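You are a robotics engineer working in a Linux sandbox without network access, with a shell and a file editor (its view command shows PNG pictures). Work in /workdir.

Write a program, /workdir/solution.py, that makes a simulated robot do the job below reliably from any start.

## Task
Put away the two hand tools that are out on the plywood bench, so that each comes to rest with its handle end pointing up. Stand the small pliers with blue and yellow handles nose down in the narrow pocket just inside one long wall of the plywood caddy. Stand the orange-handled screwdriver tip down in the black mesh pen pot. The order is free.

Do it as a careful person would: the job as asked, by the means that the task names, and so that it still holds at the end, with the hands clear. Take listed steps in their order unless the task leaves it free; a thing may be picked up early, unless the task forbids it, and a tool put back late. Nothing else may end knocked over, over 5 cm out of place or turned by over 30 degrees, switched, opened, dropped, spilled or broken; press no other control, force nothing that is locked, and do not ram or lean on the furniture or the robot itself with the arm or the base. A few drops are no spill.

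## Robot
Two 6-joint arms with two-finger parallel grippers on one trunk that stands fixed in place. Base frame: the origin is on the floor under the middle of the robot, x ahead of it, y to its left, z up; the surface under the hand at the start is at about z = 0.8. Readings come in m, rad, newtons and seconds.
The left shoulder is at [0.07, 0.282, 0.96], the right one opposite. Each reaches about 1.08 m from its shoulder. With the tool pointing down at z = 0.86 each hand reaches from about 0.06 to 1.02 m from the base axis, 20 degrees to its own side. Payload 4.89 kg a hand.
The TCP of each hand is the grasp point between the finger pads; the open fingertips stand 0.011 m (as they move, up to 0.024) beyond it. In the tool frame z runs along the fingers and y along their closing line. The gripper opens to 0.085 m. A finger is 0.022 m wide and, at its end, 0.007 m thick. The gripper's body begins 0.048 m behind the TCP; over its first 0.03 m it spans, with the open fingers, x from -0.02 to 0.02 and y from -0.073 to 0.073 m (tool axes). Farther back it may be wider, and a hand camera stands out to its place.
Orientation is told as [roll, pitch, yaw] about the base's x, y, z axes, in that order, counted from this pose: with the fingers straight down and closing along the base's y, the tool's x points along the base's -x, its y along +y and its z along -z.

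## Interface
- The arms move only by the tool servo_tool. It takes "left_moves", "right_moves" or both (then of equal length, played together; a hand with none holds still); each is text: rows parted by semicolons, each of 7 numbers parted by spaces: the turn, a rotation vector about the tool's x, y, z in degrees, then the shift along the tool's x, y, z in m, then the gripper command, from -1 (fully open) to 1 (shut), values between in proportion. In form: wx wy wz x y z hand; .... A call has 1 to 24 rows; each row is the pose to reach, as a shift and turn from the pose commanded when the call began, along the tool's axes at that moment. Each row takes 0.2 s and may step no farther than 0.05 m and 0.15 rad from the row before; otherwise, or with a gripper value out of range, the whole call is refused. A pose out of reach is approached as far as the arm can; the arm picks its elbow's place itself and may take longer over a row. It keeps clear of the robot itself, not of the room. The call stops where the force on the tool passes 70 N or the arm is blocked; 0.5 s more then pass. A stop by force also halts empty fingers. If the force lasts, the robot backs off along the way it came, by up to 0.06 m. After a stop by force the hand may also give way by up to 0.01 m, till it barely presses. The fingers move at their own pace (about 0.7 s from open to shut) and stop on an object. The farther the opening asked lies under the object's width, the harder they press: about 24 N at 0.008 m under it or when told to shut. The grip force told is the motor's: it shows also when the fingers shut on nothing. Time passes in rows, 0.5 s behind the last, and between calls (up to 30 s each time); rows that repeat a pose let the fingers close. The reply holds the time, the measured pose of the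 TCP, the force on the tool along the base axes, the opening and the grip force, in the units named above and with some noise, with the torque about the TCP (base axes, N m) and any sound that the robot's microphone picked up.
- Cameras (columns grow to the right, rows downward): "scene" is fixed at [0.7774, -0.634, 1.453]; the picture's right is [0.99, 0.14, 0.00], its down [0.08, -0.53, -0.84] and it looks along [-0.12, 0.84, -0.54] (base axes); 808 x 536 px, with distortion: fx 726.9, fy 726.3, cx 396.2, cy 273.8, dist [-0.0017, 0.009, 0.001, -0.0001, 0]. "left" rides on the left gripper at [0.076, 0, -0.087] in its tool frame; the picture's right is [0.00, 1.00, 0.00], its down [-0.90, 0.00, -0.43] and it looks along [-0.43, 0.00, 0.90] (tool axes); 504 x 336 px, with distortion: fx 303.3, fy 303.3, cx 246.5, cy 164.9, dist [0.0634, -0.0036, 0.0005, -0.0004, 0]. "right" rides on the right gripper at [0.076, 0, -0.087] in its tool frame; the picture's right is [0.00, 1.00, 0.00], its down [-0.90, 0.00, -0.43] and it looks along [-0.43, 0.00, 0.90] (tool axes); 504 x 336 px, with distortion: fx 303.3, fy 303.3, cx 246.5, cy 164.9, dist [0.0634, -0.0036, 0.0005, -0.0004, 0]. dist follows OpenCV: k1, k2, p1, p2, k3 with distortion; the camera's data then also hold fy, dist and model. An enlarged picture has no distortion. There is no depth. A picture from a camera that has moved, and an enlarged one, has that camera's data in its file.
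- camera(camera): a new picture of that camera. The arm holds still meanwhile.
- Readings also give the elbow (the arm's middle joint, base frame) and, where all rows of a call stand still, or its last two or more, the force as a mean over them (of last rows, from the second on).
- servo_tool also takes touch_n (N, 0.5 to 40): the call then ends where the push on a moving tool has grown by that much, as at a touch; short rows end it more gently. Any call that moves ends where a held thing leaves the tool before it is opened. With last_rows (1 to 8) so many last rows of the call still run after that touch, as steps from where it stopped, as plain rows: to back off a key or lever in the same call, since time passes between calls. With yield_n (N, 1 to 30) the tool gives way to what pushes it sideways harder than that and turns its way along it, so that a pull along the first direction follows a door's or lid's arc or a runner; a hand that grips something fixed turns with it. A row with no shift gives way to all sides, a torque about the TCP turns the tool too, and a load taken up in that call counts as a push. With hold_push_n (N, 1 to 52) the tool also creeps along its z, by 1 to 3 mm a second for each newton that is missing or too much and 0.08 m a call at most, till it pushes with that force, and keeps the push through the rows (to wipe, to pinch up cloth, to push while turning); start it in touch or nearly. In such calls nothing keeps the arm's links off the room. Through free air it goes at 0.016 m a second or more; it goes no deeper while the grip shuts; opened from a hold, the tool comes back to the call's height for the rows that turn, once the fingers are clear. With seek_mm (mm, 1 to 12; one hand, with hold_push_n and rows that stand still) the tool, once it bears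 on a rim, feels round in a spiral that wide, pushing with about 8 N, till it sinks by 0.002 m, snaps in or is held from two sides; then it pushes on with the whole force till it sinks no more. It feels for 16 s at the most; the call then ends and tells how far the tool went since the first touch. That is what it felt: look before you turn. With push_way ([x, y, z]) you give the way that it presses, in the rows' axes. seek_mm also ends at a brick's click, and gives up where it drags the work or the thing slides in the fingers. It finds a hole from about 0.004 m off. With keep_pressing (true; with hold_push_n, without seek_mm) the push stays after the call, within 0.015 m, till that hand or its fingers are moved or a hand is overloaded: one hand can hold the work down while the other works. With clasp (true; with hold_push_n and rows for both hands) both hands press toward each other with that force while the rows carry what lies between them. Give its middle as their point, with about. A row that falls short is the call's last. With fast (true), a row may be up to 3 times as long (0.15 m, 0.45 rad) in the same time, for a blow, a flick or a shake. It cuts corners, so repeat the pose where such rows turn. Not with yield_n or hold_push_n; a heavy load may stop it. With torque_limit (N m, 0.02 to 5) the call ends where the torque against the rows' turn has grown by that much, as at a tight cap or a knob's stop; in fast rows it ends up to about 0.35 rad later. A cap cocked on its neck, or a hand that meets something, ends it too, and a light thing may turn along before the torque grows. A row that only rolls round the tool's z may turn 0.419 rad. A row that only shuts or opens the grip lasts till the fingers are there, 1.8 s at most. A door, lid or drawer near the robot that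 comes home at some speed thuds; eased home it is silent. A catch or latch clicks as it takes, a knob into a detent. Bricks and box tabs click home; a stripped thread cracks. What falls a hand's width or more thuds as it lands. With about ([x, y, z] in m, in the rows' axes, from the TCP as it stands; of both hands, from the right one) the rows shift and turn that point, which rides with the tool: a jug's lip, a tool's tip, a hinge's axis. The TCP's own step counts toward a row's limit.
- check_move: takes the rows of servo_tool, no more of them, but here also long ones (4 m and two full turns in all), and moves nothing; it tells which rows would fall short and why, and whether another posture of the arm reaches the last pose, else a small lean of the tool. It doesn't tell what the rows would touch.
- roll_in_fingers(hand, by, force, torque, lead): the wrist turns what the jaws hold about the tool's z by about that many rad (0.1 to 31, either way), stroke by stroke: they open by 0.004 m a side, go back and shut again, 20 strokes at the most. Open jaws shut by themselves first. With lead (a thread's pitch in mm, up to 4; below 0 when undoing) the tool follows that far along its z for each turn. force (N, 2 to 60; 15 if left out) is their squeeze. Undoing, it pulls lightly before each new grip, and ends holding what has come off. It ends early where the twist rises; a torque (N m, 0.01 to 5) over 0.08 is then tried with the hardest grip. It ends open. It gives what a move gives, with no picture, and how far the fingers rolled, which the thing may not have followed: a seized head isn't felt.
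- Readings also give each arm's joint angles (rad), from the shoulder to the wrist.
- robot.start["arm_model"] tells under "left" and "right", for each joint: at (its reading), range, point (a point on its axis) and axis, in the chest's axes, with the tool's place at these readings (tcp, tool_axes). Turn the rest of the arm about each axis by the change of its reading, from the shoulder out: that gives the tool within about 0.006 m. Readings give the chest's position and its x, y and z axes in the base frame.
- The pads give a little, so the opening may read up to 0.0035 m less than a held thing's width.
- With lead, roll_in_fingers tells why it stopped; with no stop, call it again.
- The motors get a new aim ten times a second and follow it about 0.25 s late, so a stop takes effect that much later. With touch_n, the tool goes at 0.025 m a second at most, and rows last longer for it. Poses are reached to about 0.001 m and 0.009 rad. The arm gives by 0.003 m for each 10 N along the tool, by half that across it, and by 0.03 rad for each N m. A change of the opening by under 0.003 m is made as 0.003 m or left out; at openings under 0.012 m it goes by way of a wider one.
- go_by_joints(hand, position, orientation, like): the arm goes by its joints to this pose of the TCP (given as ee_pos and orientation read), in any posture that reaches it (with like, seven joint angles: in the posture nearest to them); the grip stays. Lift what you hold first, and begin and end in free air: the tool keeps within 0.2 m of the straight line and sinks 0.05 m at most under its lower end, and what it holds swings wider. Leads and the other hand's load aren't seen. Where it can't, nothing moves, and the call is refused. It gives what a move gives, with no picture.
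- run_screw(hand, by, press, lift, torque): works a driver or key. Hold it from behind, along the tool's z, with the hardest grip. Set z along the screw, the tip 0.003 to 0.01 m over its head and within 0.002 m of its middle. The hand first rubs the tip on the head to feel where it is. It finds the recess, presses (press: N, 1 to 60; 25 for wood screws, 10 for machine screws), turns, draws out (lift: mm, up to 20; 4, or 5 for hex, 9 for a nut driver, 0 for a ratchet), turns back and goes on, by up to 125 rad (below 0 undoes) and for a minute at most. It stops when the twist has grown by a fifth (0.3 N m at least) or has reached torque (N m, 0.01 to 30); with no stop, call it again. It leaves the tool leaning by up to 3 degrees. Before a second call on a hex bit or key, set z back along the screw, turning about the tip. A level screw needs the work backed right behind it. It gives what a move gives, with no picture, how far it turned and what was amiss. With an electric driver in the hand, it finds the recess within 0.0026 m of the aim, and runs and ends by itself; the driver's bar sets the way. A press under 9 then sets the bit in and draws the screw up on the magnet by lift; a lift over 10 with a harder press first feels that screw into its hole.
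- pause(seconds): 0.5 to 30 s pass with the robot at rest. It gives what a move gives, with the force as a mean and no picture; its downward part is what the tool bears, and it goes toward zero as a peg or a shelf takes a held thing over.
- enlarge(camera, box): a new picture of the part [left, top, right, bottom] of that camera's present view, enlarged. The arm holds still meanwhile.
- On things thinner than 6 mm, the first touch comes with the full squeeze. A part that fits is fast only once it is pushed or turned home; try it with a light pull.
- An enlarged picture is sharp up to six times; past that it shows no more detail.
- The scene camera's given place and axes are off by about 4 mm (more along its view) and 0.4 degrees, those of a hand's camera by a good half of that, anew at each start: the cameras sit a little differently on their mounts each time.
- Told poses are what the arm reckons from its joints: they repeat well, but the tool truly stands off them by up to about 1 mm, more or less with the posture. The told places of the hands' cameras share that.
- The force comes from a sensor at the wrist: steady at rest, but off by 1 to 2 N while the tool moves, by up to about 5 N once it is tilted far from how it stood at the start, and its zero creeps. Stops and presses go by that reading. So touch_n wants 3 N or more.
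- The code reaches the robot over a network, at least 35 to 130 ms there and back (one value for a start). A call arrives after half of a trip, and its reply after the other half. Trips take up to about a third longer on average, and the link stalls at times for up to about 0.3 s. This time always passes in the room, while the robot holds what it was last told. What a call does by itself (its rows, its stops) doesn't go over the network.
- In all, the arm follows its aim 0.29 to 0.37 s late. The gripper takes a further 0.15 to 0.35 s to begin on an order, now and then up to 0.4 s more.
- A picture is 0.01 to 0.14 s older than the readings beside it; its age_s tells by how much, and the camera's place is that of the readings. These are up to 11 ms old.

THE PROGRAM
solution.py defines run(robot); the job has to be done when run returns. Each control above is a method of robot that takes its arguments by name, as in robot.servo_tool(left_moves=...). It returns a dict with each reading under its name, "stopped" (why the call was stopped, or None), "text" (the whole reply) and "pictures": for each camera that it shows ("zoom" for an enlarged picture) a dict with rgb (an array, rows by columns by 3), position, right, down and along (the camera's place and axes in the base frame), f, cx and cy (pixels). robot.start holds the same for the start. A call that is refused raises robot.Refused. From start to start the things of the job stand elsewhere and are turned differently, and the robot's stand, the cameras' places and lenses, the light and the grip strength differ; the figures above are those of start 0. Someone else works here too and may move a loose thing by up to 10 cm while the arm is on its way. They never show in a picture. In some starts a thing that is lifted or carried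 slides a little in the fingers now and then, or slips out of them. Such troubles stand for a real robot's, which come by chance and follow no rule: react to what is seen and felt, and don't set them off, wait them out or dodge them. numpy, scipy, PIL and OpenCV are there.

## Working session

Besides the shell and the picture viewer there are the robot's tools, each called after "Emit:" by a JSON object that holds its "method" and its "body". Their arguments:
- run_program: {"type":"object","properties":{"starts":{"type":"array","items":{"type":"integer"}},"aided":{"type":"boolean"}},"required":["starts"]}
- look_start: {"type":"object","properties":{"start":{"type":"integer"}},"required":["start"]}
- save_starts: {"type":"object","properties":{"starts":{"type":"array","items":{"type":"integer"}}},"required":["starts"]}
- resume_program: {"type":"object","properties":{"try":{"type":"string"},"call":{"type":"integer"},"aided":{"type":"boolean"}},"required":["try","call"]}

Start 0 reads:
t: 0.0
left_ee_pos: [0.5986, 0.3258, 1.1577]
left_orientation: [0.0, 0.0, 0.0]
left_contact_force: [0.0, 0.0, 0.0]
left_torque: [0.0, 0.0, 0.0]
left_opening: 0.0852
left_grip_force: 0.1
left_joint angles: [-0.075, 0.089, 0.0, 1.438, 1.529, 1.571, -0.075]
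left_elbow: [0.099, 0.4158, 1.383]
right_ee_pos: [0.5162, -0.2178, 1.2137]
right_orientation: [0.0, 0.0, 0.0]
right_contact_force: [0.0, 0.0, 0.0]
right_torque: [0.0, 0.0, 0.0]
right_opening: 0.0852
right_grip_force: 0.1
right_joint angles: [0.145, -0.01, 0.0, 1.4, 1.389, 1.571, 0.145]
right_elbow: [0.0541, -0.4138, 1.3849]
chest position: [0.0001, 0.0001, 0.9599]
chest axes: [[1.0, -0.0002, 0.0], [0.0002, 1.0, 0.0], [0.0, 0.0, 1.0]]
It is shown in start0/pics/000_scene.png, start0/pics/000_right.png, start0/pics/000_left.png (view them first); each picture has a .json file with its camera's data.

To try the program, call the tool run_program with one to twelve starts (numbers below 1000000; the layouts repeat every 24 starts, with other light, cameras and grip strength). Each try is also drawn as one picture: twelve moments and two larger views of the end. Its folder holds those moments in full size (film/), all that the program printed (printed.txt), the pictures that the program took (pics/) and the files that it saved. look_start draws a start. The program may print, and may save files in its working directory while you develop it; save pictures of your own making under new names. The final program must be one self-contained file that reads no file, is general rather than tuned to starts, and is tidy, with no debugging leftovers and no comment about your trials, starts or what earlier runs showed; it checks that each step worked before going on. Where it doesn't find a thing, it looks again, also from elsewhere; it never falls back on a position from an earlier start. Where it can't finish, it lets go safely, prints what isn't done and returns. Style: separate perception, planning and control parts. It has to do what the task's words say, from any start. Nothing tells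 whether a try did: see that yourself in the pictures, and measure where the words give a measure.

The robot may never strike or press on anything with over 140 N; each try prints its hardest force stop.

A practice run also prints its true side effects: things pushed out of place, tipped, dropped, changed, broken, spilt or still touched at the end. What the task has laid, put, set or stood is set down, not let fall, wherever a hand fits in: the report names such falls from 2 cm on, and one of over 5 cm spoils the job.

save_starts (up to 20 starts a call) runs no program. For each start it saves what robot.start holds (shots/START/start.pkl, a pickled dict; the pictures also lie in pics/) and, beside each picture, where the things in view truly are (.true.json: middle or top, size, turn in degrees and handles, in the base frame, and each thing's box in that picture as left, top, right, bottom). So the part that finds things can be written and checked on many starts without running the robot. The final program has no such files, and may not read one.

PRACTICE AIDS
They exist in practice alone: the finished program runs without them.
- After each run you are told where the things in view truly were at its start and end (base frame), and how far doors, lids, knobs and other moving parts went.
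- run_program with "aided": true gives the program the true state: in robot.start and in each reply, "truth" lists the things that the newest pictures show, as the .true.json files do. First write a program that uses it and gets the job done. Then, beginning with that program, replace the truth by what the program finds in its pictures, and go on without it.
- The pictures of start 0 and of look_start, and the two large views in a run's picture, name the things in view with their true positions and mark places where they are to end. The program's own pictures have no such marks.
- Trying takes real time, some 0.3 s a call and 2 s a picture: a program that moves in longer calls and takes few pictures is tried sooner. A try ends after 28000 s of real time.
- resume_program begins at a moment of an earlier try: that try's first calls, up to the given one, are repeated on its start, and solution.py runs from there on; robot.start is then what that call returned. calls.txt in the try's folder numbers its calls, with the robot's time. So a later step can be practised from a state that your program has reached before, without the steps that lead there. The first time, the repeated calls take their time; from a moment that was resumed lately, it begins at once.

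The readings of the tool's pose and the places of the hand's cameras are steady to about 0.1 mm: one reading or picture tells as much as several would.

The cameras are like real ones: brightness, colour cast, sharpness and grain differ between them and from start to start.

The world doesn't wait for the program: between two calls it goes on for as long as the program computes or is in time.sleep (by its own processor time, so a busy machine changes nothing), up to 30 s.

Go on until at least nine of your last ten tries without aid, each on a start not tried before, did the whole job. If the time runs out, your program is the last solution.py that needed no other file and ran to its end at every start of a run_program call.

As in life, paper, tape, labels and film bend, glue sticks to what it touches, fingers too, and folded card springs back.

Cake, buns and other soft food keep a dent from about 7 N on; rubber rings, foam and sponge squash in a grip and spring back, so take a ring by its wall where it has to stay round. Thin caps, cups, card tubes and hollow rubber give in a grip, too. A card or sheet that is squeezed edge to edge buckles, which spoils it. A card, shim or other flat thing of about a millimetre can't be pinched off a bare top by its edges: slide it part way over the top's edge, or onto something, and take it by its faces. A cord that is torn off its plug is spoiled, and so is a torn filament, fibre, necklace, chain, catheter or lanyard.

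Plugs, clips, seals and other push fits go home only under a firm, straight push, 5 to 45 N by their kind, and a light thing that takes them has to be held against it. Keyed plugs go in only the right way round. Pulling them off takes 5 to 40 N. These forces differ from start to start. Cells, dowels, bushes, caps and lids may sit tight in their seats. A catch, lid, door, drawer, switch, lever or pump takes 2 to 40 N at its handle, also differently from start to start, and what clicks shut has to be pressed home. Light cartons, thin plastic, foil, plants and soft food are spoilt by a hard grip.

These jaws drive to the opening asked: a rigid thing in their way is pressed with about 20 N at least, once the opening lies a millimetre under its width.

```bash
cd /workdir; ls -laR . | head -50; cat start0/pics/*.json; nproc; free -g; python3 -c "import sys,numpy,scipy,cv2,PIL; print(sys.version,numpy.__version__,scipy.__version__,cv2.__version__,PIL.__version__)"; pip list 2>/dev/null
```

```text
.:
total 16
drwxr-xr-x  4 agent agent 4096 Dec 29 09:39 .
drwxr-xr-x 22 root  root  4096 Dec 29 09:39 ..
drwxr-xr-x  2 agent agent 4096 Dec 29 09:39 pics
drwxr-xr-x  3 agent agent 4096 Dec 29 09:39 start0

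./pics:
total 8
drwxr-xr-x 2 agent agent 4096 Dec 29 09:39 .
drwxr-xr-x 4 agent agent 4096 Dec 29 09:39 ..

./start0:
total 12
drwxr-xr-x 3 agent agent 4096 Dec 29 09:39 .
drwxr-xr-x 4 agent agent 4096 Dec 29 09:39 ..
drwxr-xr-x 2 agent agent 4096 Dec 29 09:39 pics

./start0/pics:
total 940
drwxr-xr-x 2 agent agent   4096 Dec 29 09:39 .
drwxr-xr-x 3 agent agent   4096 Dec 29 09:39 ..
-rw-r--r-- 1 agent agent    269 Jan  1  1970 000_left.json
-rw-r--r-- 1 agent agent 258351 Jan  1  1970 000_left.png
-rw-r--r-- 1 agent agent    274 Jan  1  1970 000_right.json
-rw-r--r-- 1 agent agent 182615 Jan  1  1970 000_right.png
-rw-r--r-- 1 agent agent    273 Jan  1  1970 000_scene.json
-rw-r--r-- 1 agent agent 494402 Jan  1  1970 000_scene.png
{"position": [0.522, 0.3266, 1.2443], "right": [0.0005, 1.0, 0.0007], "down": [0.9028, -0.0007, 0.43], "along": [0.43, 0.0005, -0.9028], "f": 303.3, "cx": 246.5, "cy": 164.9, "fy": 303.3, "dist": [0.0634, -0.0036, 0.0005, -0.0004, 0], "model": "radial", "age_s": 0.031}{"position": [0.441, -0.2169, 1.3001], "right": [-0.0004, 1.0, 0.0003], "down": [0.9025, 0.0003, 0.4306], "along": [0.4306, 0.0004, -0.9025], "f": 303.3, "cx": 246.5, "cy": 164.9, "fy": 303.3, "dist": [0.0634, -0.0036, 0.0005, -0.0004, 0], "model": "radial", "age_s": 0.021}{"position": [0.7774, -0.634, 1.453], "right": [0.9898, 0.1425, 0.0], "down": [0.0765, -0.5313, -0.8437], "along": [-0.1202, 0.8351, -0.5368], "f": 726.9, "cx": 396.2, "cy": 273.8, "fy": 726.3, "dist": [-0.0017, 0.009, 0.001, -0.0001, 0], "model": "radial", "age_s": 0.039}2
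               total        used        free      shared  buff/cache   available
Mem:               3           0           3           0           0           3
Swap:              0           0           0
3.13.15 (main, Aug  5 2026, 12:25:43) [GCC 15.3.0] 2.3.5 1.16.1 4.12.0 12.3.0
```

View /workdir/start0/pics/000_scene.png

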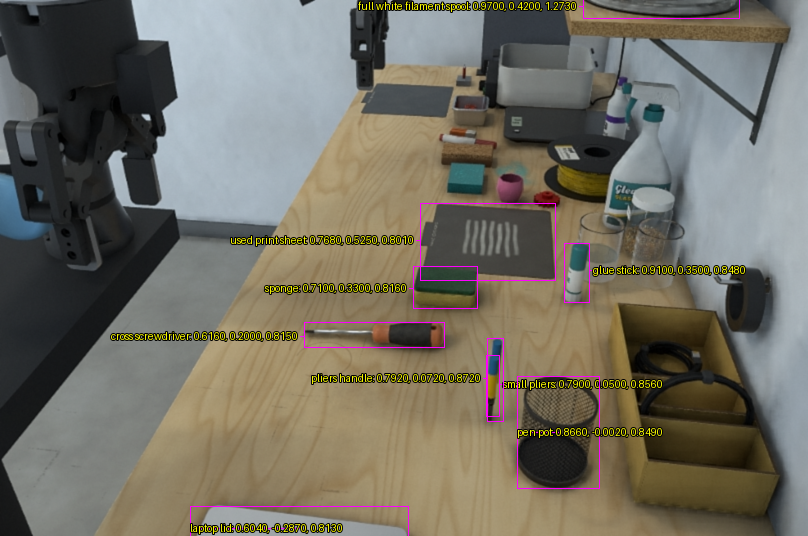

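View /workdir/start0/pics/000_right.png

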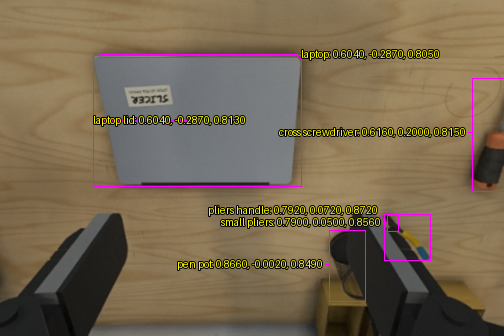

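View /workdir/start0/pics/000_left.png

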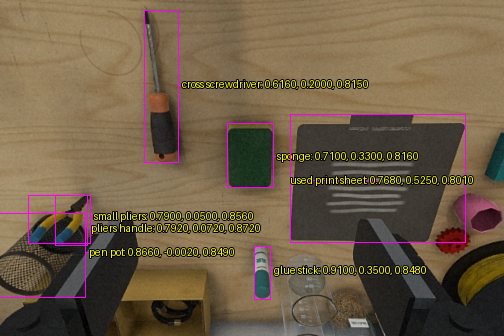

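Emit:
{"method": "save_starts", "body": {"starts": [0,1,2,3,4,5,6,7,8,9,10,11]}}

```text
shots/0: start.pkl, pics/000_scene.true.json, pics/000_right.true.json, pics/000_left.true.json
shots/1: start.pkl, pics/000_scene.true.json, pics/000_right.true.json, pics/000_left.true.json
shots/2: start.pkl, pics/000_scene.true.json, pics/000_right.true.json, pics/000_left.true.json
shots/3: start.pkl, pics/000_scene.true.json, pics/000_right.true.json, pics/000_left.true.json
shots/4: start.pkl, pics/000_scene.true.json, pics/000_right.true.json, pics/000_left.true.json
shots/5: start.pkl, pics/000_scene.true.json, pics/000_right.true.json, pics/000_left.true.json
shots/6: start.pkl, pics/000_scene.true.json, pics/000_right.true.json, pics/000_left.true.json
shots/7: start.pkl, pics/000_scene.true.json, pics/000_right.true.json, pics/000_left.true.json
shots/8: start.pkl, pics/000_scene.true.json, pics/000_right.true.json, pics/000_left.true.json
shots/9: start.pkl, pics/000_scene.true.json, pics/000_right.true.json, pics/000_left.true.json
shots/10: start.pkl, pics/000_scene.true.json, pics/000_right.true.json, pics/000_left.true.json
shots/11: start.pkl, pics/000_scene.true.json, pics/000_right.true.json, pics/000_left.true.json
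```

Emit:
{"method": "look_start", "body": {"start": 1}}

```text
t: 0.0
left_ee_pos: [0.502, 0.2509, 1.1907]
left_orientation: [0.002, -0.002, 0.0]
left_contact_force: [0.0, 0.0, 0.0]
left_torque: [0.0, 0.0, 0.0]
left_opening: 0.0853
left_grip_force: 0.0
left_joint angles: [0.079, -0.084, 0.0, 1.529, 1.447, 1.573, 0.08]
left_elbow: [0.0239, 0.416, 1.3841]
right_ee_pos: [0.5351, -0.167, 1.1474]
right_orientation: [0.0, 0.0, 0.0]
right_contact_force: [0.0, 0.0, 0.0]
right_torque: [0.0, 0.0, 0.0]
right_opening: 0.0853
right_grip_force: 0.1
right_joint angles: [0.237, 0.068, 0.0, 1.489, 1.557, 1.571, 0.237]
right_elbow: [0.0869, -0.4061, 1.3841]
chest position: [0.0001, 0.0001, 0.9601]
chest axes: [[1.0, 0.0, 0.0], [0.0, 1.0, 0.0], [0.0, 0.0, 1.0]]
pictures: runs/002_start1/pics/000_scene.png, runs/002_start1/pics/000_right.png, runs/002_start1/pics/000_left.png
```

```bash
cd /workdir; ls -R shots/0 runs; cat shots/0/pics/000_scene.true.json; echo; python3 -c "
import pickle
d=pickle.load(open('shots/0/start.pkl','rb'))
for k,v in d.items():
    if k=='pictures':
        for c,p in v.items(): print(c,{a:(b if a!='rgb' else b.shape) for a,b in p.items()})
    else: print(repr(k),v)
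"
```

```text
runs:
002_start1

runs/002_start1:
pics

runs/002_start1/pics:
000_left.json
000_left.png
000_right.json
000_right.png
000_scene.json
000_scene.png

shots/0:
pics
start.pkl

shots/0/pics:
000_left.json
000_left.png
000_left.true.json
000_right.json
000_right.png
000_right.true.json
000_scene.json
000_scene.png
000_scene.true.json
{"time_s": 0.0, "things": [{"name": "small pliers", "centre": [0.79, 0.05, 0.856], "size": [0.033, 0.012, 0.113], "yaw": -95.0, "tilt": 0, "foot_top_z": [0.8, 0.913], "box": [486, 355, 499, 416]}, {"name": "cross screwdriver", "centre": [0.616, 0.2, 0.815], "size": [0.204, 0.034, 0.031], "yaw": -178.0, "tilt": 0, "foot_top_z": [0.8, 0.831], "handles": [[0.673, 0.202, 0.815]], "box": [304, 322, 444, 347]}, {"name": "pen pot", "centre": [0.866, -0.002, 0.849], "size": [0.08, 0.08, 0.098], "yaw": -77.0, "tilt": 0, "foot_top_z": [0.8, 0.898], "box": [517, 376, 599, 488]}, {"name": "sponge", "centre": [0.71, 0.33, 0.816], "corners": [[0.755, 0.3, 0.829], [0.755, 0.36, 0.803], [0.665, 0.36, 0.803], [0.665, 0.3, 0.803]], "top_z": 0.832, "box": [413, 266, 477, 308]}, {"name": "full white filament spool", "centre": [0.97, 0.42, 1.273], "size": [0.2, 0.2, 0.066], "yaw": -90.0, "tilt": 0, "foot_top_z": [1.24, 1.306], "box": [583, -1, 739, 18]}, {"name": "laptop lid", "centre": [0.604, -0.287, 0.813], "handles": [[0.495, -0.287, 0.813]], "moves": "turns", "axis": [0.0, 1.0, 0.0], "pivot": [0.712, -0.287, 0.812], "now": -0.0, "shut_open": [0.0, 125.0], "box": [190, 506, 408, 549]}, {"name": "laptop", "centre": [0.604, -0.287, 0.805], "size": [0.31, 0.218, 0.01], "yaw": -90.0, "tilt": 0, "foot_top_z": [0.8, 0.81]}, {"name": "pliers handle", "centre": [0.792, 0.072, 0.872], "moves": "turns", "axis": [-1.0, 0.09, 0.0], "pivot": [0.791, 0.059, 0.836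], "now": 0.0, "shut_open": [0.0, 28.0], "box": [487, 338, 503, 421]}, {"name": "glue stick", "centre": [0.91, 0.35, 0.848], "size": [0.025, 0.024, 0.097], "yaw": -90.0, "tilt": 0, "foot_top_z": [0.8, 0.897], "box": [564, 243, 589, 302]}, {"name": "used print sheet", "centre": [0.768, 0.525, 0.801], "size": [0.245, 0.234, 0.002], "yaw": -90.0, "tilt": 0, "foot_top_z": [0.8, 0.802], "box": [420, 203, 555, 280]}]}
'stopped' None
'text' t: 0.0
left_ee_pos: [0.5986, 0.3258, 1.1577]
left_orientation: [0.0, 0.0, 0.0]
left_contact_force: [0.0, 0.0, 0.0]
left_torque: [0.0, 0.0, 0.0]
left_opening: 0.0852
left_grip_force: 0.1
left_joint angles: [-0.075, 0.089, 0.0, 1.438, 1.529, 1.571, -0.075]
left_elbow: [0.099, 0.4158, 1.383]
right_ee_pos: [0.5162, -0.2178, 1.2137]
right_orientation: [0.0, 0.0, 0.0]
right_contact_force: [0.0, 0.0, 0.0]
right_torque: [0.0, 0.0, 0.0]
right_opening: 0.0852
right_grip_force: 0.1
right_joint angles: [0.145, -0.01, 0.0, 1.4, 1.389, 1.571, 0.145]
right_elbow: [0.0541, -0.4138, 1.3849]
chest position: [0.0001, 0.0001, 0.9599]
chest axes: [[1.0, -0.0002, 0.0], [0.0002, 1.0, 0.0], [0.0, 0.0, 1.0]]
't' 0.0
'left_ee_pos' [0.5986, 0.3258, 1.1577]
'left_orientation' [0.0, 0.0, 0.0]
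'left_contact_force' [0.0, 0.0, 0.0]
'left_torque' [0.0, 0.0, 0.0]
'left_opening' 0.0852
'left_grip_force' 0.1
'left_joint angles' [-0.075, 0.089, 0.0, 1.438, 1.529, 1.571, -0.075]
'left_elbow' [0.099, 0.4158, 1.383]
'right_ee_pos' [0.5162, -0.2178, 1.2137]
'right_orientation' [0.0, 0.0, 0.0]
'right_contact_force' [0.0, 0.0, 0.0]
'right_torque' [0.0, 0.0, 0.0]
'right_opening' 0.0852
'right_grip_force' 0.1
'right_joint angles' [0.145, -0.01, 0.0, 1.4, 1.389, 1.571, 0.145]
'right_elbow' [0.0541, -0.4138, 1.3849]
'chest position' [0.0001, 0.0001, 0.9599]
'chest axes' [[1.0, -0.0002, 0.0], [0.0002, 1.0, 0.0], [0.0, 0.0, 1.0]]
scene {'position': array([ 0.7774, -0.634 ,  1.453 ]), 'right': array([0.9898, 0.1425, 0.    ]), 'down': array([ 0.0765, -0.5313, -0.8437]), 'along': array([-0.1202,  0.8351, -0.5368]), 'f': 726.9, 'cx': 396.2, 'cy': 273.8, 'fy': 726.3, 'dist': array([-0.0017,  0.009 ,  0.001 , -0.0001,  0.    ]), 'model': 'radial', 'age_s': 0.039, 'rgb': (536, 808, 3)}
right {'position': array([ 0.441 , -0.2169,  1.3001]), 'right': array([-4.e-04,  1.e+00,  3.e-04]), 'down': array([9.025e-01, 3.000e-04, 4.306e-01]), 'along': array([ 4.306e-01,  4.000e-04, -9.025e-01]), 'f': 303.3, 'cx': 246.5, 'cy': 164.9, 'fy': 303.3, 'dist': array([ 0.0634, -0.0036,  0.0005, -0.0004,  0.    ]), 'model': 'radial', 'age_s': 0.021, 'rgb': (336, 504, 3)}
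left {'position': array([0.522 , 0.3266, 1.2443]), 'right': array([5.e-04, 1.e+00, 7.e-04]), 'down': array([ 9.028e-01, -7.000e-04,  4.300e-01]), 'along': array([ 4.300e-01,  5.000e-04, -9.028e-01]), 'f': 303.3, 'cx': 246.5, 'cy': 164.9, 'fy': 303.3, 'dist': array([ 0.0634, -0.0036,  0.0005, -0.0004,  0.    ]), 'model': 'radial', 'age_s': 0.031, 'rgb': (336, 504, 3)}
'arm_model' {'left': {'at': [-0.0747, 0.08988, 0.0, 1.43902, 1.52908, 1.57097, -0.07487], 'range': [[-2.96706, 2.96706], [-1.65806, 1.95477], [0.0, 0.0], [0.03491, 2.86234], [-1.15192, 4.76475], [-2.96706, 2.96706], [-3.05433, 3.05433]], 'point': [[0.06, 0.42, 0.0], [0.0703, 0.2824, 0.0], [0.0703, 0.2824, 0.0], [0.0986, 0.4159, 0.4233], [0.4891, 0.4451, 0.4397], [0.4986, 0.3184, 0.4397], [0.5983, 0.3259, 0.3397]], 'axis': [[0.0, 0.0, -1.0], [-0.0746, 0.9972, 0.0], [0.0, 0.0, 0.0], [-0.0746, 0.9972, 0.0], [0.0746, -0.9972, 0.0], [0.9972, 0.0746, 0.0002], [-0.0002, -0.0001, 1.0]], 'slides': [False, False, False, False, False, False, False], 'tcp': [0.5984, 0.3259, 0.1977], 'tool_axes': [[-1.0, 0.0003, -0.0002], [0.0003, 1.0, 0.0001], [0.0002, 0.0001, -1.0]]}, 'right': {'at': [0.14556, -0.01134, 0.0, 1.40045, 1.38946, 1.57115, 0.14504], 'range': [[-2.96706, 2.96706], [-1.65806, 1.95477], [0.0, 0.0], [0.03491, 2.86234], [-1.15192, 4.76475], [-2.96706, 2.96706], [-3.05433, 3.05433]], 'point': [[0.06, -0.42, 0.0], [0.04, -0.2835, 0.0], [0.04, -0.2835, 0.0], [0.0542, -0.4138, 0.425], [0.4357, -0.3578, 0.4958], [0.4173, -0.2322, 0.4958], [0.5163, -0.2177, 0.3958]], 'axis': [[0.0, 0.0, 1.0], [-0.1451, 0.9894, 0.0], [0.0, 0.0, 0.0], [-0.1451, 0.9894, 0.0], [0.1451, -0.9894, 0.0], [-0.9894, -0.1451, -0.0003], [0.0003, -0.0003, -1.0]], 'slides': [False, False, False, False, False, False, False], 'tcp': [0.5163, -0.2177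, 0.2538], 'tool_axes': [[-1.0, -0.0006, -0.0003], [-0.0006, 1.0, -0.0003], [0.0003, -0.0003, -1.0]]}}
```

View /workdir/runs/002_start1/pics/000_scene.png

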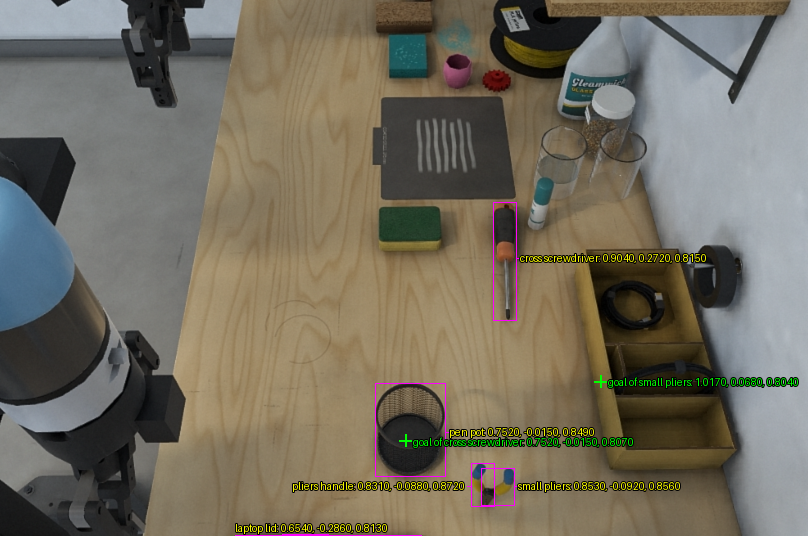

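Emit:
{"method": "save_starts", "body": {"starts": [12,13,14,15,16,17,18,19,20,21,22,23]}}

```text
shots/12: start.pkl, pics/000_scene.true.json, pics/000_right.true.json, pics/000_left.true.json
shots/13: start.pkl, pics/000_scene.true.json, pics/000_right.true.json, pics/000_left.true.json
shots/14: start.pkl, pics/000_scene.true.json, pics/000_right.true.json, pics/000_left.true.json
shots/15: start.pkl, pics/000_scene.true.json, pics/000_right.true.json, pics/000_left.true.json
shots/16: start.pkl, pics/000_scene.true.json, pics/000_right.true.json, pics/000_left.true.json
shots/17: start.pkl, pics/000_scene.true.json, pics/000_right.true.json, pics/000_left.true.json
shots/18: start.pkl, pics/000_scene.true.json, pics/000_right.true.json, pics/000_left.true.json
shots/19: start.pkl, pics/000_scene.true.json, pics/000_right.true.json, pics/000_left.true.json
shots/20: start.pkl, pics/000_scene.true.json, pics/000_right.true.json, pics/000_left.true.json
shots/21: start.pkl, pics/000_scene.true.json, pics/000_right.true.json, pics/000_left.true.json
shots/22: start.pkl, pics/000_scene.true.json, pics/000_right.true.json, pics/000_left.true.json
shots/23: start.pkl, pics/000_scene.true.json, pics/000_right.true.json, pics/000_left.true.json
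```

```bash
cd /workdir; python3 -c "
import json,pickle,numpy as np
for s in range(12):
    d=pickle.load(open(f'shots/{s}/start.pkl','rb'))
    print('==',s,d['left_ee_pos'],d['right_ee_pos'],d['pictures']['scene']['position'],d['pictures']['scene']['along'],d['pictures']['scene']['f'],d['pictures']['scene']['rgb'].shape, d['pictures']['left']['f'])
    seen={}
    for c in ['scene','left','right']:
        for t in json.load(open(f'shots/{s}/pics/000_{c}.true.json'))['things']:
            seen.setdefault(t['name'],t)
    for n,t in seen.items():
        if any(k in n for k in ['plier','screw','pot','caddy']): print('  ',{k:v for k,v in t.items() if k!='box'})
    print('   others:',[ (n,t['centre']) for n,t in seen.items() if not any(k in n for k in ['plier','screw','pot','caddy'])])
"
```

```text
== 0 [0.5986, 0.3258, 1.1577] [0.5162, -0.2178, 1.2137] [ 0.7774 -0.634   1.453 ] [-0.1202  0.8351 -0.5368] 726.9 (536, 808, 3) 303.3
   {'name': 'small pliers', 'centre': [0.79, 0.05, 0.856], 'size': [0.033, 0.012, 0.113], 'yaw': -95.0, 'tilt': 0, 'foot_top_z': [0.8, 0.913]}
   {'name': 'cross screwdriver', 'centre': [0.616, 0.2, 0.815], 'size': [0.204, 0.034, 0.031], 'yaw': -178.0, 'tilt': 0, 'foot_top_z': [0.8, 0.831], 'handles': [[0.673, 0.202, 0.815]]}
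   {'name': 'pen pot', 'centre': [0.866, -0.002, 0.849], 'size': [0.08, 0.08, 0.098], 'yaw': -77.0, 'tilt': 0, 'foot_top_z': [0.8, 0.898]}
   {'name': 'pliers handle', 'centre': [0.792, 0.072, 0.872], 'moves': 'turns', 'axis': [-1.0, 0.09, 0.0], 'pivot': [0.791, 0.059, 0.836], 'now': 0.0, 'shut_open': [0.0, 28.0]}
   others: [('sponge', [0.71, 0.33, 0.816]), ('full white filament spool', [0.97, 0.42, 1.273]), ('laptop lid', [0.604, -0.287, 0.813]), ('laptop', [0.604, -0.287, 0.805]), ('glue stick', [0.91, 0.35, 0.848]), ('used print sheet', [0.768, 0.525, 0.801])]
== 1 [0.502, 0.2509, 1.1907] [0.5351, -0.167, 1.1474] [ 0.7378 -0.3711  1.6927] [ 0.0052  0.5693 -0.8221] 726.7 (536, 808, 3) 303.3
   {'name': 'small pliers', 'centre': [0.853, -0.092, 0.856], 'size': [0.033, 0.012, 0.113], 'yaw': -11.0, 'tilt': 0, 'foot_top_z': [0.8, 0.913]}
   {'name': 'front pocket of the caddy', 'top': [1.017, 0.068, 0.804], 'size': [0.05, 0.016], 'yaw': -90.0}
   {'name': 'cross screwdriver', 'centre': [0.904, 0.272, 0.815], 'size': [0.204, 0.034, 0.031], 'yaw': -93.0, 'tilt': 0, 'foot_top_z': [0.8, 0.831], 'handles': [[0.907, 0.328, 0.815]]}
   {'name': 'pen pot', 'centre': [0.752, -0.015, 0.849], 'size': [0.08, 0.08, 0.098], 'yaw': 33.0, 'tilt': 0, 'foot_top_z': [0.8, 0.898]}
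   {'name': 'pliers handle', 'centre': [0.831, -0.088, 0.872], 'moves': 'turns', 'axis': [-0.19, -0.98, 0.0], 'pivot': [0.844, -0.09, 0.836], 'now': 0.0, 'shut_open': [0.0, 28.0]}
   others: [('laptop lid', [0.654, -0.286, 0.813]), ('laptop', [0.654, -0.286, 0.805])]
== 2 [0.5156, 0.2205, 1.1779] [0.5108, -0.2304, 1.1625] [ 0.9201 -0.4236  1.6202] [-0.3498  0.5311 -0.7718] 571.8 (536, 808, 3) 303.3
   {'name': 'small pliers', 'centre': [0.689, -0.119, 0.856], 'size': [0.033, 0.012, 0.113], 'yaw': 101.0, 'tilt': 0, 'foot_top_z': [0.8, 0.913]}
   {'name': 'front pocket of the caddy', 'top': [0.917, 0.018, 0.804], 'size': [0.05, 0.016], 'yaw': -90.0}
   {'name': 'cross screwdriver', 'centre': [0.745, 0.036, 0.815], 'size': [0.204, 0.034, 0.031], 'yaw': 63.0, 'tilt': 0, 'foot_top_z': [0.8, 0.831], 'handles': [[0.719, -0.014, 0.815]]}
   {'name': 'pen pot', 'centre': [0.791, -0.134, 0.849], 'size': [0.08, 0.08, 0.098], 'yaw': 97.0, 'tilt': 0, 'foot_top_z': [0.8, 0.898]}
   {'name': 'pliers handle', 'centre': [0.694, -0.141, 0.872], 'moves': 'turns', 'axis': [0.98, 0.19, 0.0], 'pivot': [0.691, -0.128, 0.836], 'now': 0.0, 'shut_open': [0.0, 28.0]}
   others: [('laptop lid', [0.554, -0.337, 0.813]), ('laptop', [0.554, -0.337, 0.805]), ('sponge', [0.66, 0.28, 0.816]), ('full white filament spool', [0.92, 0.37, 1.273])]
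== 3 [0.6136, 0.2772, 1.1216] [0.462, -0.1062, 1.1977] [ 0.8464 -0.9138  1.6141] [-0.2175  0.8284 -0.5161] 726.9 (536, 808, 3) 303.3
   {'name': 'small pliers', 'centre': [0.52, -0.036, 0.856], 'size': [0.033, 0.012, 0.113], 'yaw': 57.0, 'tilt': 0, 'foot_top_z': [0.8, 0.913]}
   {'name': 'front pocket of the caddy', 'top': [0.917, 0.068, 0.804], 'size': [0.05, 0.016], 'yaw': -90.0}
   {'name': 'cross screwdriver', 'centre': [0.779, 0.221, 0.815], 'size': [0.204, 0.034, 0.031], 'yaw': -10.0, 'tilt': 0, 'foot_top_z': [0.8, 0.831], 'handles': [[0.723, 0.23, 0.815]]}
   {'name': 'pen pot', 'centre': [0.607, 0.049, 0.849], 'size': [0.08, 0.08, 0.098], 'yaw': -157.0, 'tilt': 0, 'foot_top_z': [0.8, 0.898]}
   {'name': 'pliers handle', 'centre': [0.508, -0.055, 0.872], 'moves': 'turns', 'axis': [0.84, -0.54, 0.0], 'pivot': [0.515, -0.043, 0.836], 'now': 0.0, 'shut_open': [0.0, 28.0]}
   others: [('sponge', [0.66, 0.33, 0.816]), ('full white filament spool', [0.92, 0.42, 1.273]), ('glue stick', [0.86, 0.35, 0.848]), ('used print sheet', [0.718, 0.525, 0.801]), ('beaker of water', [0.9, 0.435, 0.847]), ('laptop lid', [0.554, -0.287, 0.813]), ('laptop', [0.554, -0.287, 0.805])]
== 4 [0.6245, 0.2586, 1.1176] [0.5995, -0.2947, 1.1414] [0.6488 0.6935 1.5064] [ 0.0465 -0.8219 -0.5677] 726.9 (536, 808, 3) 303.3
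   {'name': 'small pliers', 'centre': [0.457, 0.075, 0.856], 'size': [0.033, 0.012, 0.113], 'yaw': 153.0, 'tilt': 0, 'foot_top_z': [0.8, 0.913]}
   {'name': 'front pocket of the caddy', 'top': [0.917, 0.018, 0.804], 'size': [0.05, 0.016], 'yaw': -90.0}
   {'name': 'cross screwdriver', 'centre': [0.823, 0.035, 0.815], 'size': [0.204, 0.034, 0.031], 'yaw': 81.0, 'tilt': 0, 'foot_top_z': [0.8, 0.831], 'handles': [[0.814, -0.021, 0.815]]}
   {'name': 'pen pot', 'centre': [0.728, -0.112, 0.849], 'size': [0.08, 0.08, 0.098], 'yaw': 100.0, 'tilt': 0, 'foot_top_z': [0.8, 0.898]}
   {'name': 'pliers handle', 'centre': [0.477, 0.065, 0.872], 'moves': 'turns', 'axis': [0.45, 0.89, 0.0], 'pivot': [0.465, 0.071, 0.836], 'now': 0.0, 'shut_open': [0.0, 28.0]}
   others: [('sponge', [0.66, 0.28, 0.816]), ('laptop lid', [0.554, -0.337, 0.813]), ('laptop', [0.554, -0.337, 0.805]), ('full white filament spool', [0.92, 0.37, 1.273]), ('glue stick', [0.86, 0.3, 0.848]), ('used print sheet', [0.718, 0.475, 0.801]), ('beaker of water', [0.9, 0.385, 0.847])]
== 5 [0.4661, 0.0885, 1.169] [0.4674, -0.31, 1.1652] [ 0.7571 -0.5787  1.6856] [-0.074   0.6212 -0.7801] 726.9 (536, 808, 3) 303.3
   {'name': 'small pliers', 'centre': [0.679, -0.186, 0.856], 'size': [0.033, 0.012, 0.113], 'yaw': -57.0, 'tilt': 0, 'foot_top_z': [0.8, 0.913]}
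   {'name': 'front pocket of the caddy', 'top': [1.017, -0.032, 0.804], 'size': [0.05, 0.016], 'yaw': -90.0}
   {'name': 'cross screwdriver', 'centre': [0.826, -0.01, 0.815], 'size': [0.204, 0.034, 0.031], 'yaw': 145.0, 'tilt': 0, 'foot_top_z': [0.8, 0.831], 'handles': [[0.872, -0.043, 0.815]]}
   {'name': 'pen pot', 'centre': [0.914, -0.151, 0.849], 'size': [0.08, 0.08, 0.098], 'yaw': -73.0, 'tilt': 0, 'foot_top_z': [0.8, 0.898]}
   {'name': 'pliers handle', 'centre': [0.667, -0.168, 0.872], 'moves': 'turns', 'axis': [-0.84, -0.54, 0.0], 'pivot': [0.674, -0.179, 0.836], 'now': 0.0, 'shut_open': [0.0, 28.0]}
   others: [('laptop lid', [0.654, -0.386, 0.813]), ('laptop', [0.654, -0.386, 0.805])]
== 6 [0.5062, 0.2411, 1.1138] [0.4994, -0.256, 1.1648] [ 0.8752 -0.5135  1.6137] [-0.2955  0.638  -0.7111] 726.9 (536, 808, 3) 303.3
   {'name': 'small pliers', 'centre': [0.774, -0.062, 0.856], 'size': [0.033, 0.012, 0.113], 'yaw': 134.0, 'tilt': 0, 'foot_top_z': [0.8, 0.913]}
   {'name': 'front pocket of the caddy', 'top': [0.917, 0.018, 0.804], 'size': [0.05, 0.016], 'yaw': -90.0}
   {'name': 'cross screwdriver', 'centre': [0.564, 0.064, 0.815], 'size': [0.204, 0.034, 0.031], 'yaw': 12.0, 'tilt': 0, 'foot_top_z': [0.8, 0.831], 'handles': [[0.509, 0.052, 0.815]]}
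   {'name': 'pen pot', 'centre': [0.825, 0.045, 0.849], 'size': [0.08, 0.08, 0.098], 'yaw': 73.0, 'tilt': 0, 'foot_top_z': [0.8, 0.898]}
   {'name': 'pliers handle', 'centre': [0.79, -0.078, 0.872], 'moves': 'turns', 'axis': [0.72, 0.7, 0.0], 'pivot': [0.78, -0.068, 0.836], 'now': 0.0, 'shut_open': [0.0, 28.0]}
   others: [('sponge', [0.66, 0.28, 0.816]), ('laptop lid', [0.554, -0.337, 0.813]), ('laptop', [0.554, -0.337, 0.805]), ('glue stick', [0.86, 0.3, 0.848]), ('used print sheet', [0.718, 0.475, 0.801])]
== 7 [0.4664, 0.0851, 1.148] [0.5039, -0.2451, 1.1411] [0.1898 0.8125 1.5694] [ 0.4185 -0.778  -0.4686] 726.9 (536, 808, 3) 303.3
   {'name': 'small pliers', 'centre': [0.645, -0.101, 0.856], 'size': [0.033, 0.012, 0.113], 'yaw': -138.0, 'tilt': 0, 'foot_top_z': [0.8, 0.913]}
   {'name': 'front pocket of the caddy', 'top': [0.967, -0.032, 0.804], 'size': [0.05, 0.016], 'yaw': -90.0}
   {'name': 'cross screwdriver', 'centre': [0.648, -0.038, 0.815], 'size': [0.204, 0.034, 0.031], 'yaw': 3.0, 'tilt': 0, 'foot_top_z': [0.8, 0.831], 'handles': [[0.592, -0.041, 0.815]]}
   {'name': 'pen pot', 'centre': [0.81, -0.201, 0.849], 'size': [0.08, 0.08, 0.098], 'yaw': -109.0, 'tilt': 0, 'foot_top_z': [0.8, 0.898]}
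   {'name': 'pliers handle', 'centre': [0.662, -0.086, 0.872], 'moves': 'turns', 'axis': [-0.67, 0.74, 0.0], 'pivot': [0.652, -0.095, 0.836], 'now': 0.0, 'shut_open': [0.0, 28.0]}
   others: [('laptop lid', [0.604, -0.387, 0.813]), ('laptop', [0.604, -0.387, 0.805]), ('sponge', [0.71, 0.23, 0.816])]
== 8 [0.5152, 0.2206, 1.1776] [0.5064, -0.2405, 1.1704] [ 0.7893 -0.4907  1.6715] [-0.1637  0.6198 -0.7675] 691.5 (536, 808, 3) 303.3
   {'name': 'small pliers', 'centre': [0.549, 0.009, 0.856], 'size': [0.033, 0.012, 0.113], 'yaw': -65.0, 'tilt': 0, 'foot_top_z': [0.8, 0.913]}
   {'name': 'front pocket of the caddy', 'top': [0.917, 0.018, 0.804], 'size': [0.05, 0.016], 'yaw': -90.0}
   {'name': 'cross screwdriver', 'centre': [0.538, 0.201, 0.815], 'size': [0.204, 0.034, 0.031], 'yaw': 7.0, 'tilt': 0, 'foot_top_z': [0.8, 0.831], 'handles': [[0.482, 0.194, 0.815]]}
   {'name': 'pen pot', 'centre': [0.835, -0.085, 0.849], 'size': [0.08, 0.08, 0.098], 'yaw': 173.0, 'tilt': 0, 'foot_top_z': [0.8, 0.898]}
   {'name': 'pliers handle', 'centre': [0.539, 0.029, 0.872], 'moves': 'turns', 'axis': [-0.91, -0.42, 0.0], 'pivot': [0.545, 0.017, 0.836], 'now': 0.0, 'shut_open': [0.0, 28.0]}
   others: [('laptop lid', [0.554, -0.337, 0.813]), ('laptop', [0.554, -0.337, 0.805]), ('sponge', [0.66, 0.28, 0.816]), ('full white filament spool', [0.92, 0.37, 1.273])]
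== 9 [0.5097, 0.2338, 1.2027] [0.6051, -0.3068, 1.1587] [0.7325 0.476  1.6651] [-0.0757 -0.5775 -0.8129] 695.2 (536, 808, 3) 303.3
   {'name': 'small pliers', 'centre': [0.561, 0.011, 0.856], 'size': [0.033, 0.012, 0.113], 'yaw': -100.0, 'tilt': 0, 'foot_top_z': [0.8, 0.913]}
   {'name': 'front pocket of the caddy', 'top': [0.917, 0.018, 0.804], 'size': [0.05, 0.016], 'yaw': -90.0}
   {'name': 'cross screwdriver', 'centre': [0.782, 0.087, 0.815], 'size': [0.204, 0.034, 0.031], 'yaw': -78.0, 'tilt': 0, 'foot_top_z': [0.8, 0.831], 'handles': [[0.77, 0.142, 0.815]]}
   {'name': 'pen pot', 'centre': [0.528, -0.072, 0.849], 'size': [0.08, 0.08, 0.098], 'yaw': -169.0, 'tilt': 0, 'foot_top_z': [0.8, 0.898]}
   {'name': 'pliers handle', 'centre': [0.565, 0.033, 0.872], 'moves': 'turns', 'axis': [-0.98, 0.18, 0.0], 'pivot': [0.563, 0.02, 0.836], 'now': 0.0, 'shut_open': [0.0, 28.0]}
   others: [('laptop lid', [0.554, -0.337, 0.813]), ('laptop', [0.554, -0.337, 0.805]), ('sponge', [0.66, 0.28, 0.816]), ('full white filament spool', [0.92, 0.37, 1.273])]
== 10 [0.4542, 0.1364, 1.1874] [0.5093, -0.2339, 1.1981] [0.6653 0.613  1.4868] [ 0.0244 -0.7856 -0.6182] 630.7 (536, 808, 3) 303.3
   {'name': 'small pliers', 'centre': [0.693, -0.024, 0.856], 'size': [0.033, 0.012, 0.113], 'yaw': -168.0, 'tilt': 0, 'foot_top_z': [0.8, 0.913]}
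   {'name': 'front pocket of the caddy', 'top': [0.967, 0.018, 0.804], 'size': [0.05, 0.016], 'yaw': -90.0}
   {'name': 'cross screwdriver', 'centre': [0.712, 0.118, 0.815], 'size': [0.204, 0.034, 0.031], 'yaw': 28.0, 'tilt': 0, 'foot_top_z': [0.8, 0.831], 'handles': [[0.662, 0.091, 0.815]]}
   {'name': 'pen pot', 'centre': [0.698, -0.11, 0.849], 'size': [0.08, 0.08, 0.098], 'yaw': 5.0, 'tilt': 0, 'foot_top_z': [0.8, 0.898]}
   {'name': 'pliers handle', 'centre': [0.715, -0.019, 0.872], 'moves': 'turns', 'axis': [-0.21, 0.98, 0.0], 'pivot': [0.702, -0.022, 0.836], 'now': 0.0, 'shut_open': [0.0, 28.0]}
   others: [('laptop lid', [0.604, -0.337, 0.813]), ('laptop', [0.604, -0.337, 0.805])]
== 11 [0.5252, 0.1952, 1.1848] [0.4986, -0.257, 1.1555] [0.5149 0.6287 1.4929] [ 0.1668 -0.7778 -0.6059] 726.9 (536, 808, 3) 303.3
   {'name': 'small pliers', 'centre': [0.604, -0.149, 0.856], 'size': [0.033, 0.012, 0.113], 'yaw': -150.0, 'tilt': 0, 'foot_top_z': [0.8, 0.913]}
   {'name': 'front pocket of the caddy', 'top': [0.967, 0.018, 0.804], 'size': [0.05, 0.016], 'yaw': -90.0}
   {'name': 'cross screwdriver', 'centre': [0.823, 0.102, 0.815], 'size': [0.204, 0.034, 0.031], 'yaw': 163.0, 'tilt': 0, 'foot_top_z': [0.8, 0.831], 'handles': [[0.877, 0.086, 0.815]]}
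   {'name': 'pen pot', 'centre': [0.626, -0.003, 0.849], 'size': [0.08, 0.08, 0.098], 'yaw': -96.0, 'tilt': 0, 'foot_top_z': [0.8, 0.898]}
   {'name': 'pliers handle', 'centre': [0.624, -0.138, 0.872], 'moves': 'turns', 'axis': [-0.5, 0.86, 0.0], 'pivot': [0.612, -0.145, 0.836], 'now': 0.0, 'shut_open': [0.0, 28.0]}
   others: [('laptop lid', [0.604, -0.336, 0.813]), ('laptop', [0.604, -0.336, 0.805]), ('sponge', [0.71, 0.28, 0.816])]
```

```bash
cd /workdir; mkdir -p dev; cat > dev/mont.py <<'E'
import sys,cv2,numpy as np
def montage(ims,cols,w=None):
    if w: ims=[cv2.resize(i,(w,int(i.shape[0]*w/i.shape[1])),interpolation=cv2.INTER_AREA if w<i.shape[1] else cv2.INTER_CUBIC) for i in ims]
    H=max(i.shape[0] for i in ims);W=max(i.shape[1] for i in ims)
    rows=(len(ims)+cols-1)//cols
    o=np.zeros((rows*H,cols*W,3),np.uint8)
    for k,i in enumerate(ims):
        o[(k//cols)*H:(k//cols)*H+i.shape[0],(k%cols)*W:(k%cols)*W+i.shape[1]]=i
    return o
if __name__=='__main__':
    out=sys.argv[1];cols=int(sys.argv[2]);w=int(sys.argv[3])
    ims=[]
    for f in sys.argv[4:]:
        i=cv2.imread(f); cv2.putText(i,f[-28:],(4,14),0,0.45,(0,0,255),1); ims.append(i)
    cv2.imwrite(out,montage(ims,cols,w or None))
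E
python3 dev/mont.py dev/m1.png 3 660 shots/{0,1,2,3,4,5,6,7,8,9,10,11}/pics/000_scene.png
python3 dev/mont.py dev/m2.png 3 660 shots/{12,13,14,15,16,17,18,19,20,21,22,23}/pics/000_scene.png
python3 -c "
import json,pickle,numpy as np
for s in range(24):
    d=pickle.load(open(f'shots/{s}/start.pkl','rb'))
    seen={}
    vis={}
    for c in ['scene','left','right']:
        for t in json.load(open(f'shots/{s}/pics/000_{c}.true.json'))['things']:
            seen.setdefault(t['name'],t); vis.setdefault(t['name'],'');vis[t['name']]+=c[0]
    o=f'{s:2d} '
    for n in ['small pliers','cross screwdriver','pen pot','front pocket of the caddy','laptop']:
        t=seen.get(n)
        o+=f\"{n[:7]} {(t.get('centre') or t.get('top'))} {t['yaw']} {vis[n]} | \" if t else f'{n[:7]} None | '
    print(o)
"
```

```text
 0 small p [0.79, 0.05, 0.856] -95.0 slr | cross s [0.616, 0.2, 0.815] -178.0 slr | pen pot [0.866, -0.002, 0.849] -77.0 slr | front p None | laptop [0.604, -0.287, 0.805] -90.0 slr | 
 1 small p [0.853, -0.092, 0.856] -11.0 slr | cross s [0.904, 0.272, 0.815] -93.0 slr | pen pot [0.752, -0.015, 0.849] 33.0 slr | front p [1.017, 0.068, 0.804] -90.0 slr | laptop [0.654, -0.286, 0.805] -90.0 slr | 
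 2 small p [0.689, -0.119, 0.856] 101.0 slr | cross s [0.745, 0.036, 0.815] 63.0 slr | pen pot [0.791, -0.134, 0.849] 97.0 slr | front p [0.917, 0.018, 0.804] -90.0 slr | laptop [0.554, -0.337, 0.805] -90.0 slr | 
 3 small p [0.52, -0.036, 0.856] 57.0 slr | cross s [0.779, 0.221, 0.815] -10.0 slr | pen pot [0.607, 0.049, 0.849] -157.0 slr | front p [0.917, 0.068, 0.804] -90.0 slr | laptop [0.554, -0.287, 0.805] -90.0 slr | 
 4 small p [0.457, 0.075, 0.856] 153.0 slr | cross s [0.823, 0.035, 0.815] 81.0 slr | pen pot [0.728, -0.112, 0.849] 100.0 slr | front p [0.917, 0.018, 0.804] -90.0 slr | laptop [0.554, -0.337, 0.805] -90.0 slr | 
 5 small p [0.679, -0.186, 0.856] -57.0 slr | cross s [0.826, -0.01, 0.815] 145.0 slr | pen pot [0.914, -0.151, 0.849] -73.0 slr | front p [1.017, -0.032, 0.804] -90.0 slr | laptop [0.654, -0.386, 0.805] -90.0 slr | 
 6 small p [0.774, -0.062, 0.856] 134.0 slr | cross s [0.564, 0.064, 0.815] 12.0 slr | pen pot [0.825, 0.045, 0.849] 73.0 slr | front p [0.917, 0.018, 0.804] -90.0 slr | laptop [0.554, -0.337, 0.805] -90.0 slr | 
 7 small p [0.645, -0.101, 0.856] -138.0 slr | cross s [0.648, -0.038, 0.815] 3.0 slr | pen pot [0.81, -0.201, 0.849] -109.0 slr | front p [0.967, -0.032, 0.804] -90.0 slr | laptop [0.604, -0.387, 0.805] -90.0 slr | 
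 8 small p [0.549, 0.009, 0.856] -65.0 slr | cross s [0.538, 0.201, 0.815] 7.0 slr | pen pot [0.835, -0.085, 0.849] 173.0 slr | front p [0.917, 0.018, 0.804] -90.0 slr | laptop [0.554, -0.337, 0.805] -90.0 slr | 
 9 small p [0.561, 0.011, 0.856] -100.0 slr | cross s [0.782, 0.087, 0.815] -78.0 slr | pen pot [0.528, -0.072, 0.849] -169.0 slr | front p [0.917, 0.018, 0.804] -90.0 slr | laptop [0.554, -0.337, 0.805] -90.0 slr | 
10 small p [0.693, -0.024, 0.856] -168.0 slr | cross s [0.712, 0.118, 0.815] 28.0 slr | pen pot [0.698, -0.11, 0.849] 5.0 slr | front p [0.967, 0.018, 0.804] -90.0 slr | laptop [0.604, -0.337, 0.805] -90.0 slr | 
11 small p [0.604, -0.149, 0.856] -150.0 slr | cross s [0.823, 0.102, 0.815] 163.0 slr | pen pot [0.626, -0.003, 0.849] -96.0 slr | front p [0.967, 0.018, 0.804] -90.0 slr | laptop [0.604, -0.336, 0.805] -90.0 slr | 
12 small p [0.608, -0.129, 0.856] 120.0 slr | cross s [0.778, 0.14, 0.815] -170.0 slr | pen pot [0.826, -0.12, 0.849] 96.0 slr | front p [0.917, -0.032, 0.804] -90.0 slr | laptop [0.554, -0.387, 0.805] -90.0 slr | 
13 small p [0.465, 0.177, 0.856] -43.0 slr | cross s [0.809, 0.188, 0.815] 88.0 slr | pen pot [0.776, -0.081, 0.849] 125.0 slr | front p [0.917, 0.068, 0.804] -90.0 slr | laptop [0.554, -0.286, 0.805] -90.0 slr | 
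14 small p [0.54, -0.046, 0.856] 97.0 slr | cross s [0.67, 0.069, 0.815] 42.0 slr | pen pot [0.795, -0.094, 0.849] -93.0 slr | front p [0.967, 0.018, 0.804] -90.0 slr | laptop [0.604, -0.337, 0.805] -90.0 slr | 
15 small p [0.374, 0.041, 0.856] 35.0 slr | cross s [0.796, 0.201, 0.815] 80.0 slr | pen pot [0.829, -0.01, 0.849] 7.0 slr | front p [0.917, 0.018, 0.804] -90.0 slr | laptop [0.554, -0.336, 0.805] -90.0 slr | 
16 small p [0.582, 0.074, 0.856] 71.0 slr | cross s [0.769, 0.029, 0.815] -57.0 slr | pen pot [0.564, -0.101, 0.849] -23.0 slr | front p [0.917, 0.018, 0.804] -90.0 slr | laptop [0.554, -0.337, 0.805] -90.0 slr | 
17 small p [0.563, 0.051, 0.856] -41.0 slr | cross s [0.716, 0.003, 0.815] 23.0 slr | pen pot [0.83, -0.151, 0.849] 46.0 slr | front p [0.967, 0.018, 0.804] -90.0 slr | laptop [0.604, -0.336, 0.805] -90.0 slr | 
18 small p [0.751, 0.162, 0.856] 63.0 slr | cross s [0.67, 0.092, 0.815] -8.0 slr | pen pot [0.756, -0.056, 0.849] -10.0 slr | front p [1.017, 0.068, 0.804] -90.0 slr | laptop [0.654, -0.287, 0.805] -90.0 slr | 
19 small p [0.676, 0.033, 0.856] 45.0 slr | cross s [0.744, 0.1, 0.815] -98.0 slr | pen pot [0.894, 0.15, 0.849] -95.0 slr | front p [0.967, 0.068, 0.804] -90.0 slr | laptop [0.604, -0.286, 0.805] -90.0 slr | 
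20 small p [0.541, 0.186, 0.856] 108.0 slr | cross s [0.604, 0.128, 0.815] -79.0 slr | pen pot [0.927, 0.044, 0.849] -130.0 slr | front p None | laptop [0.654, -0.286, 0.805] -90.0 slr | 
21 small p [0.618, 0.075, 0.856] -128.0 slr | cross s [0.896, 0.191, 0.815] -45.0 slr | pen pot [0.819, -0.052, 0.849] -15.0 slr | front p [1.017, 0.068, 0.804] -90.0 slr | laptop [0.654, -0.286, 0.805] -90.0 slr | 
22 small p [0.7, 0.043, 0.856] -178.0 slr | cross s [0.762, 0.082, 0.815] -90.0 slr | pen pot [0.838, 0.107, 0.849] -97.0 slr | front p [0.967, 0.068, 0.804] -90.0 slr | laptop None | 
23 small p [0.514, 0.044, 0.856] 28.0 slr | cross s [0.708, 0.128, 0.815] 3.0 slr | pen pot [0.746, -0.019, 0.849] 52.0 slr | front p [0.967, 0.018, 0.804] -90.0 slr | laptop [0.604, -0.337, 0.805] -90.0 slr | 
```

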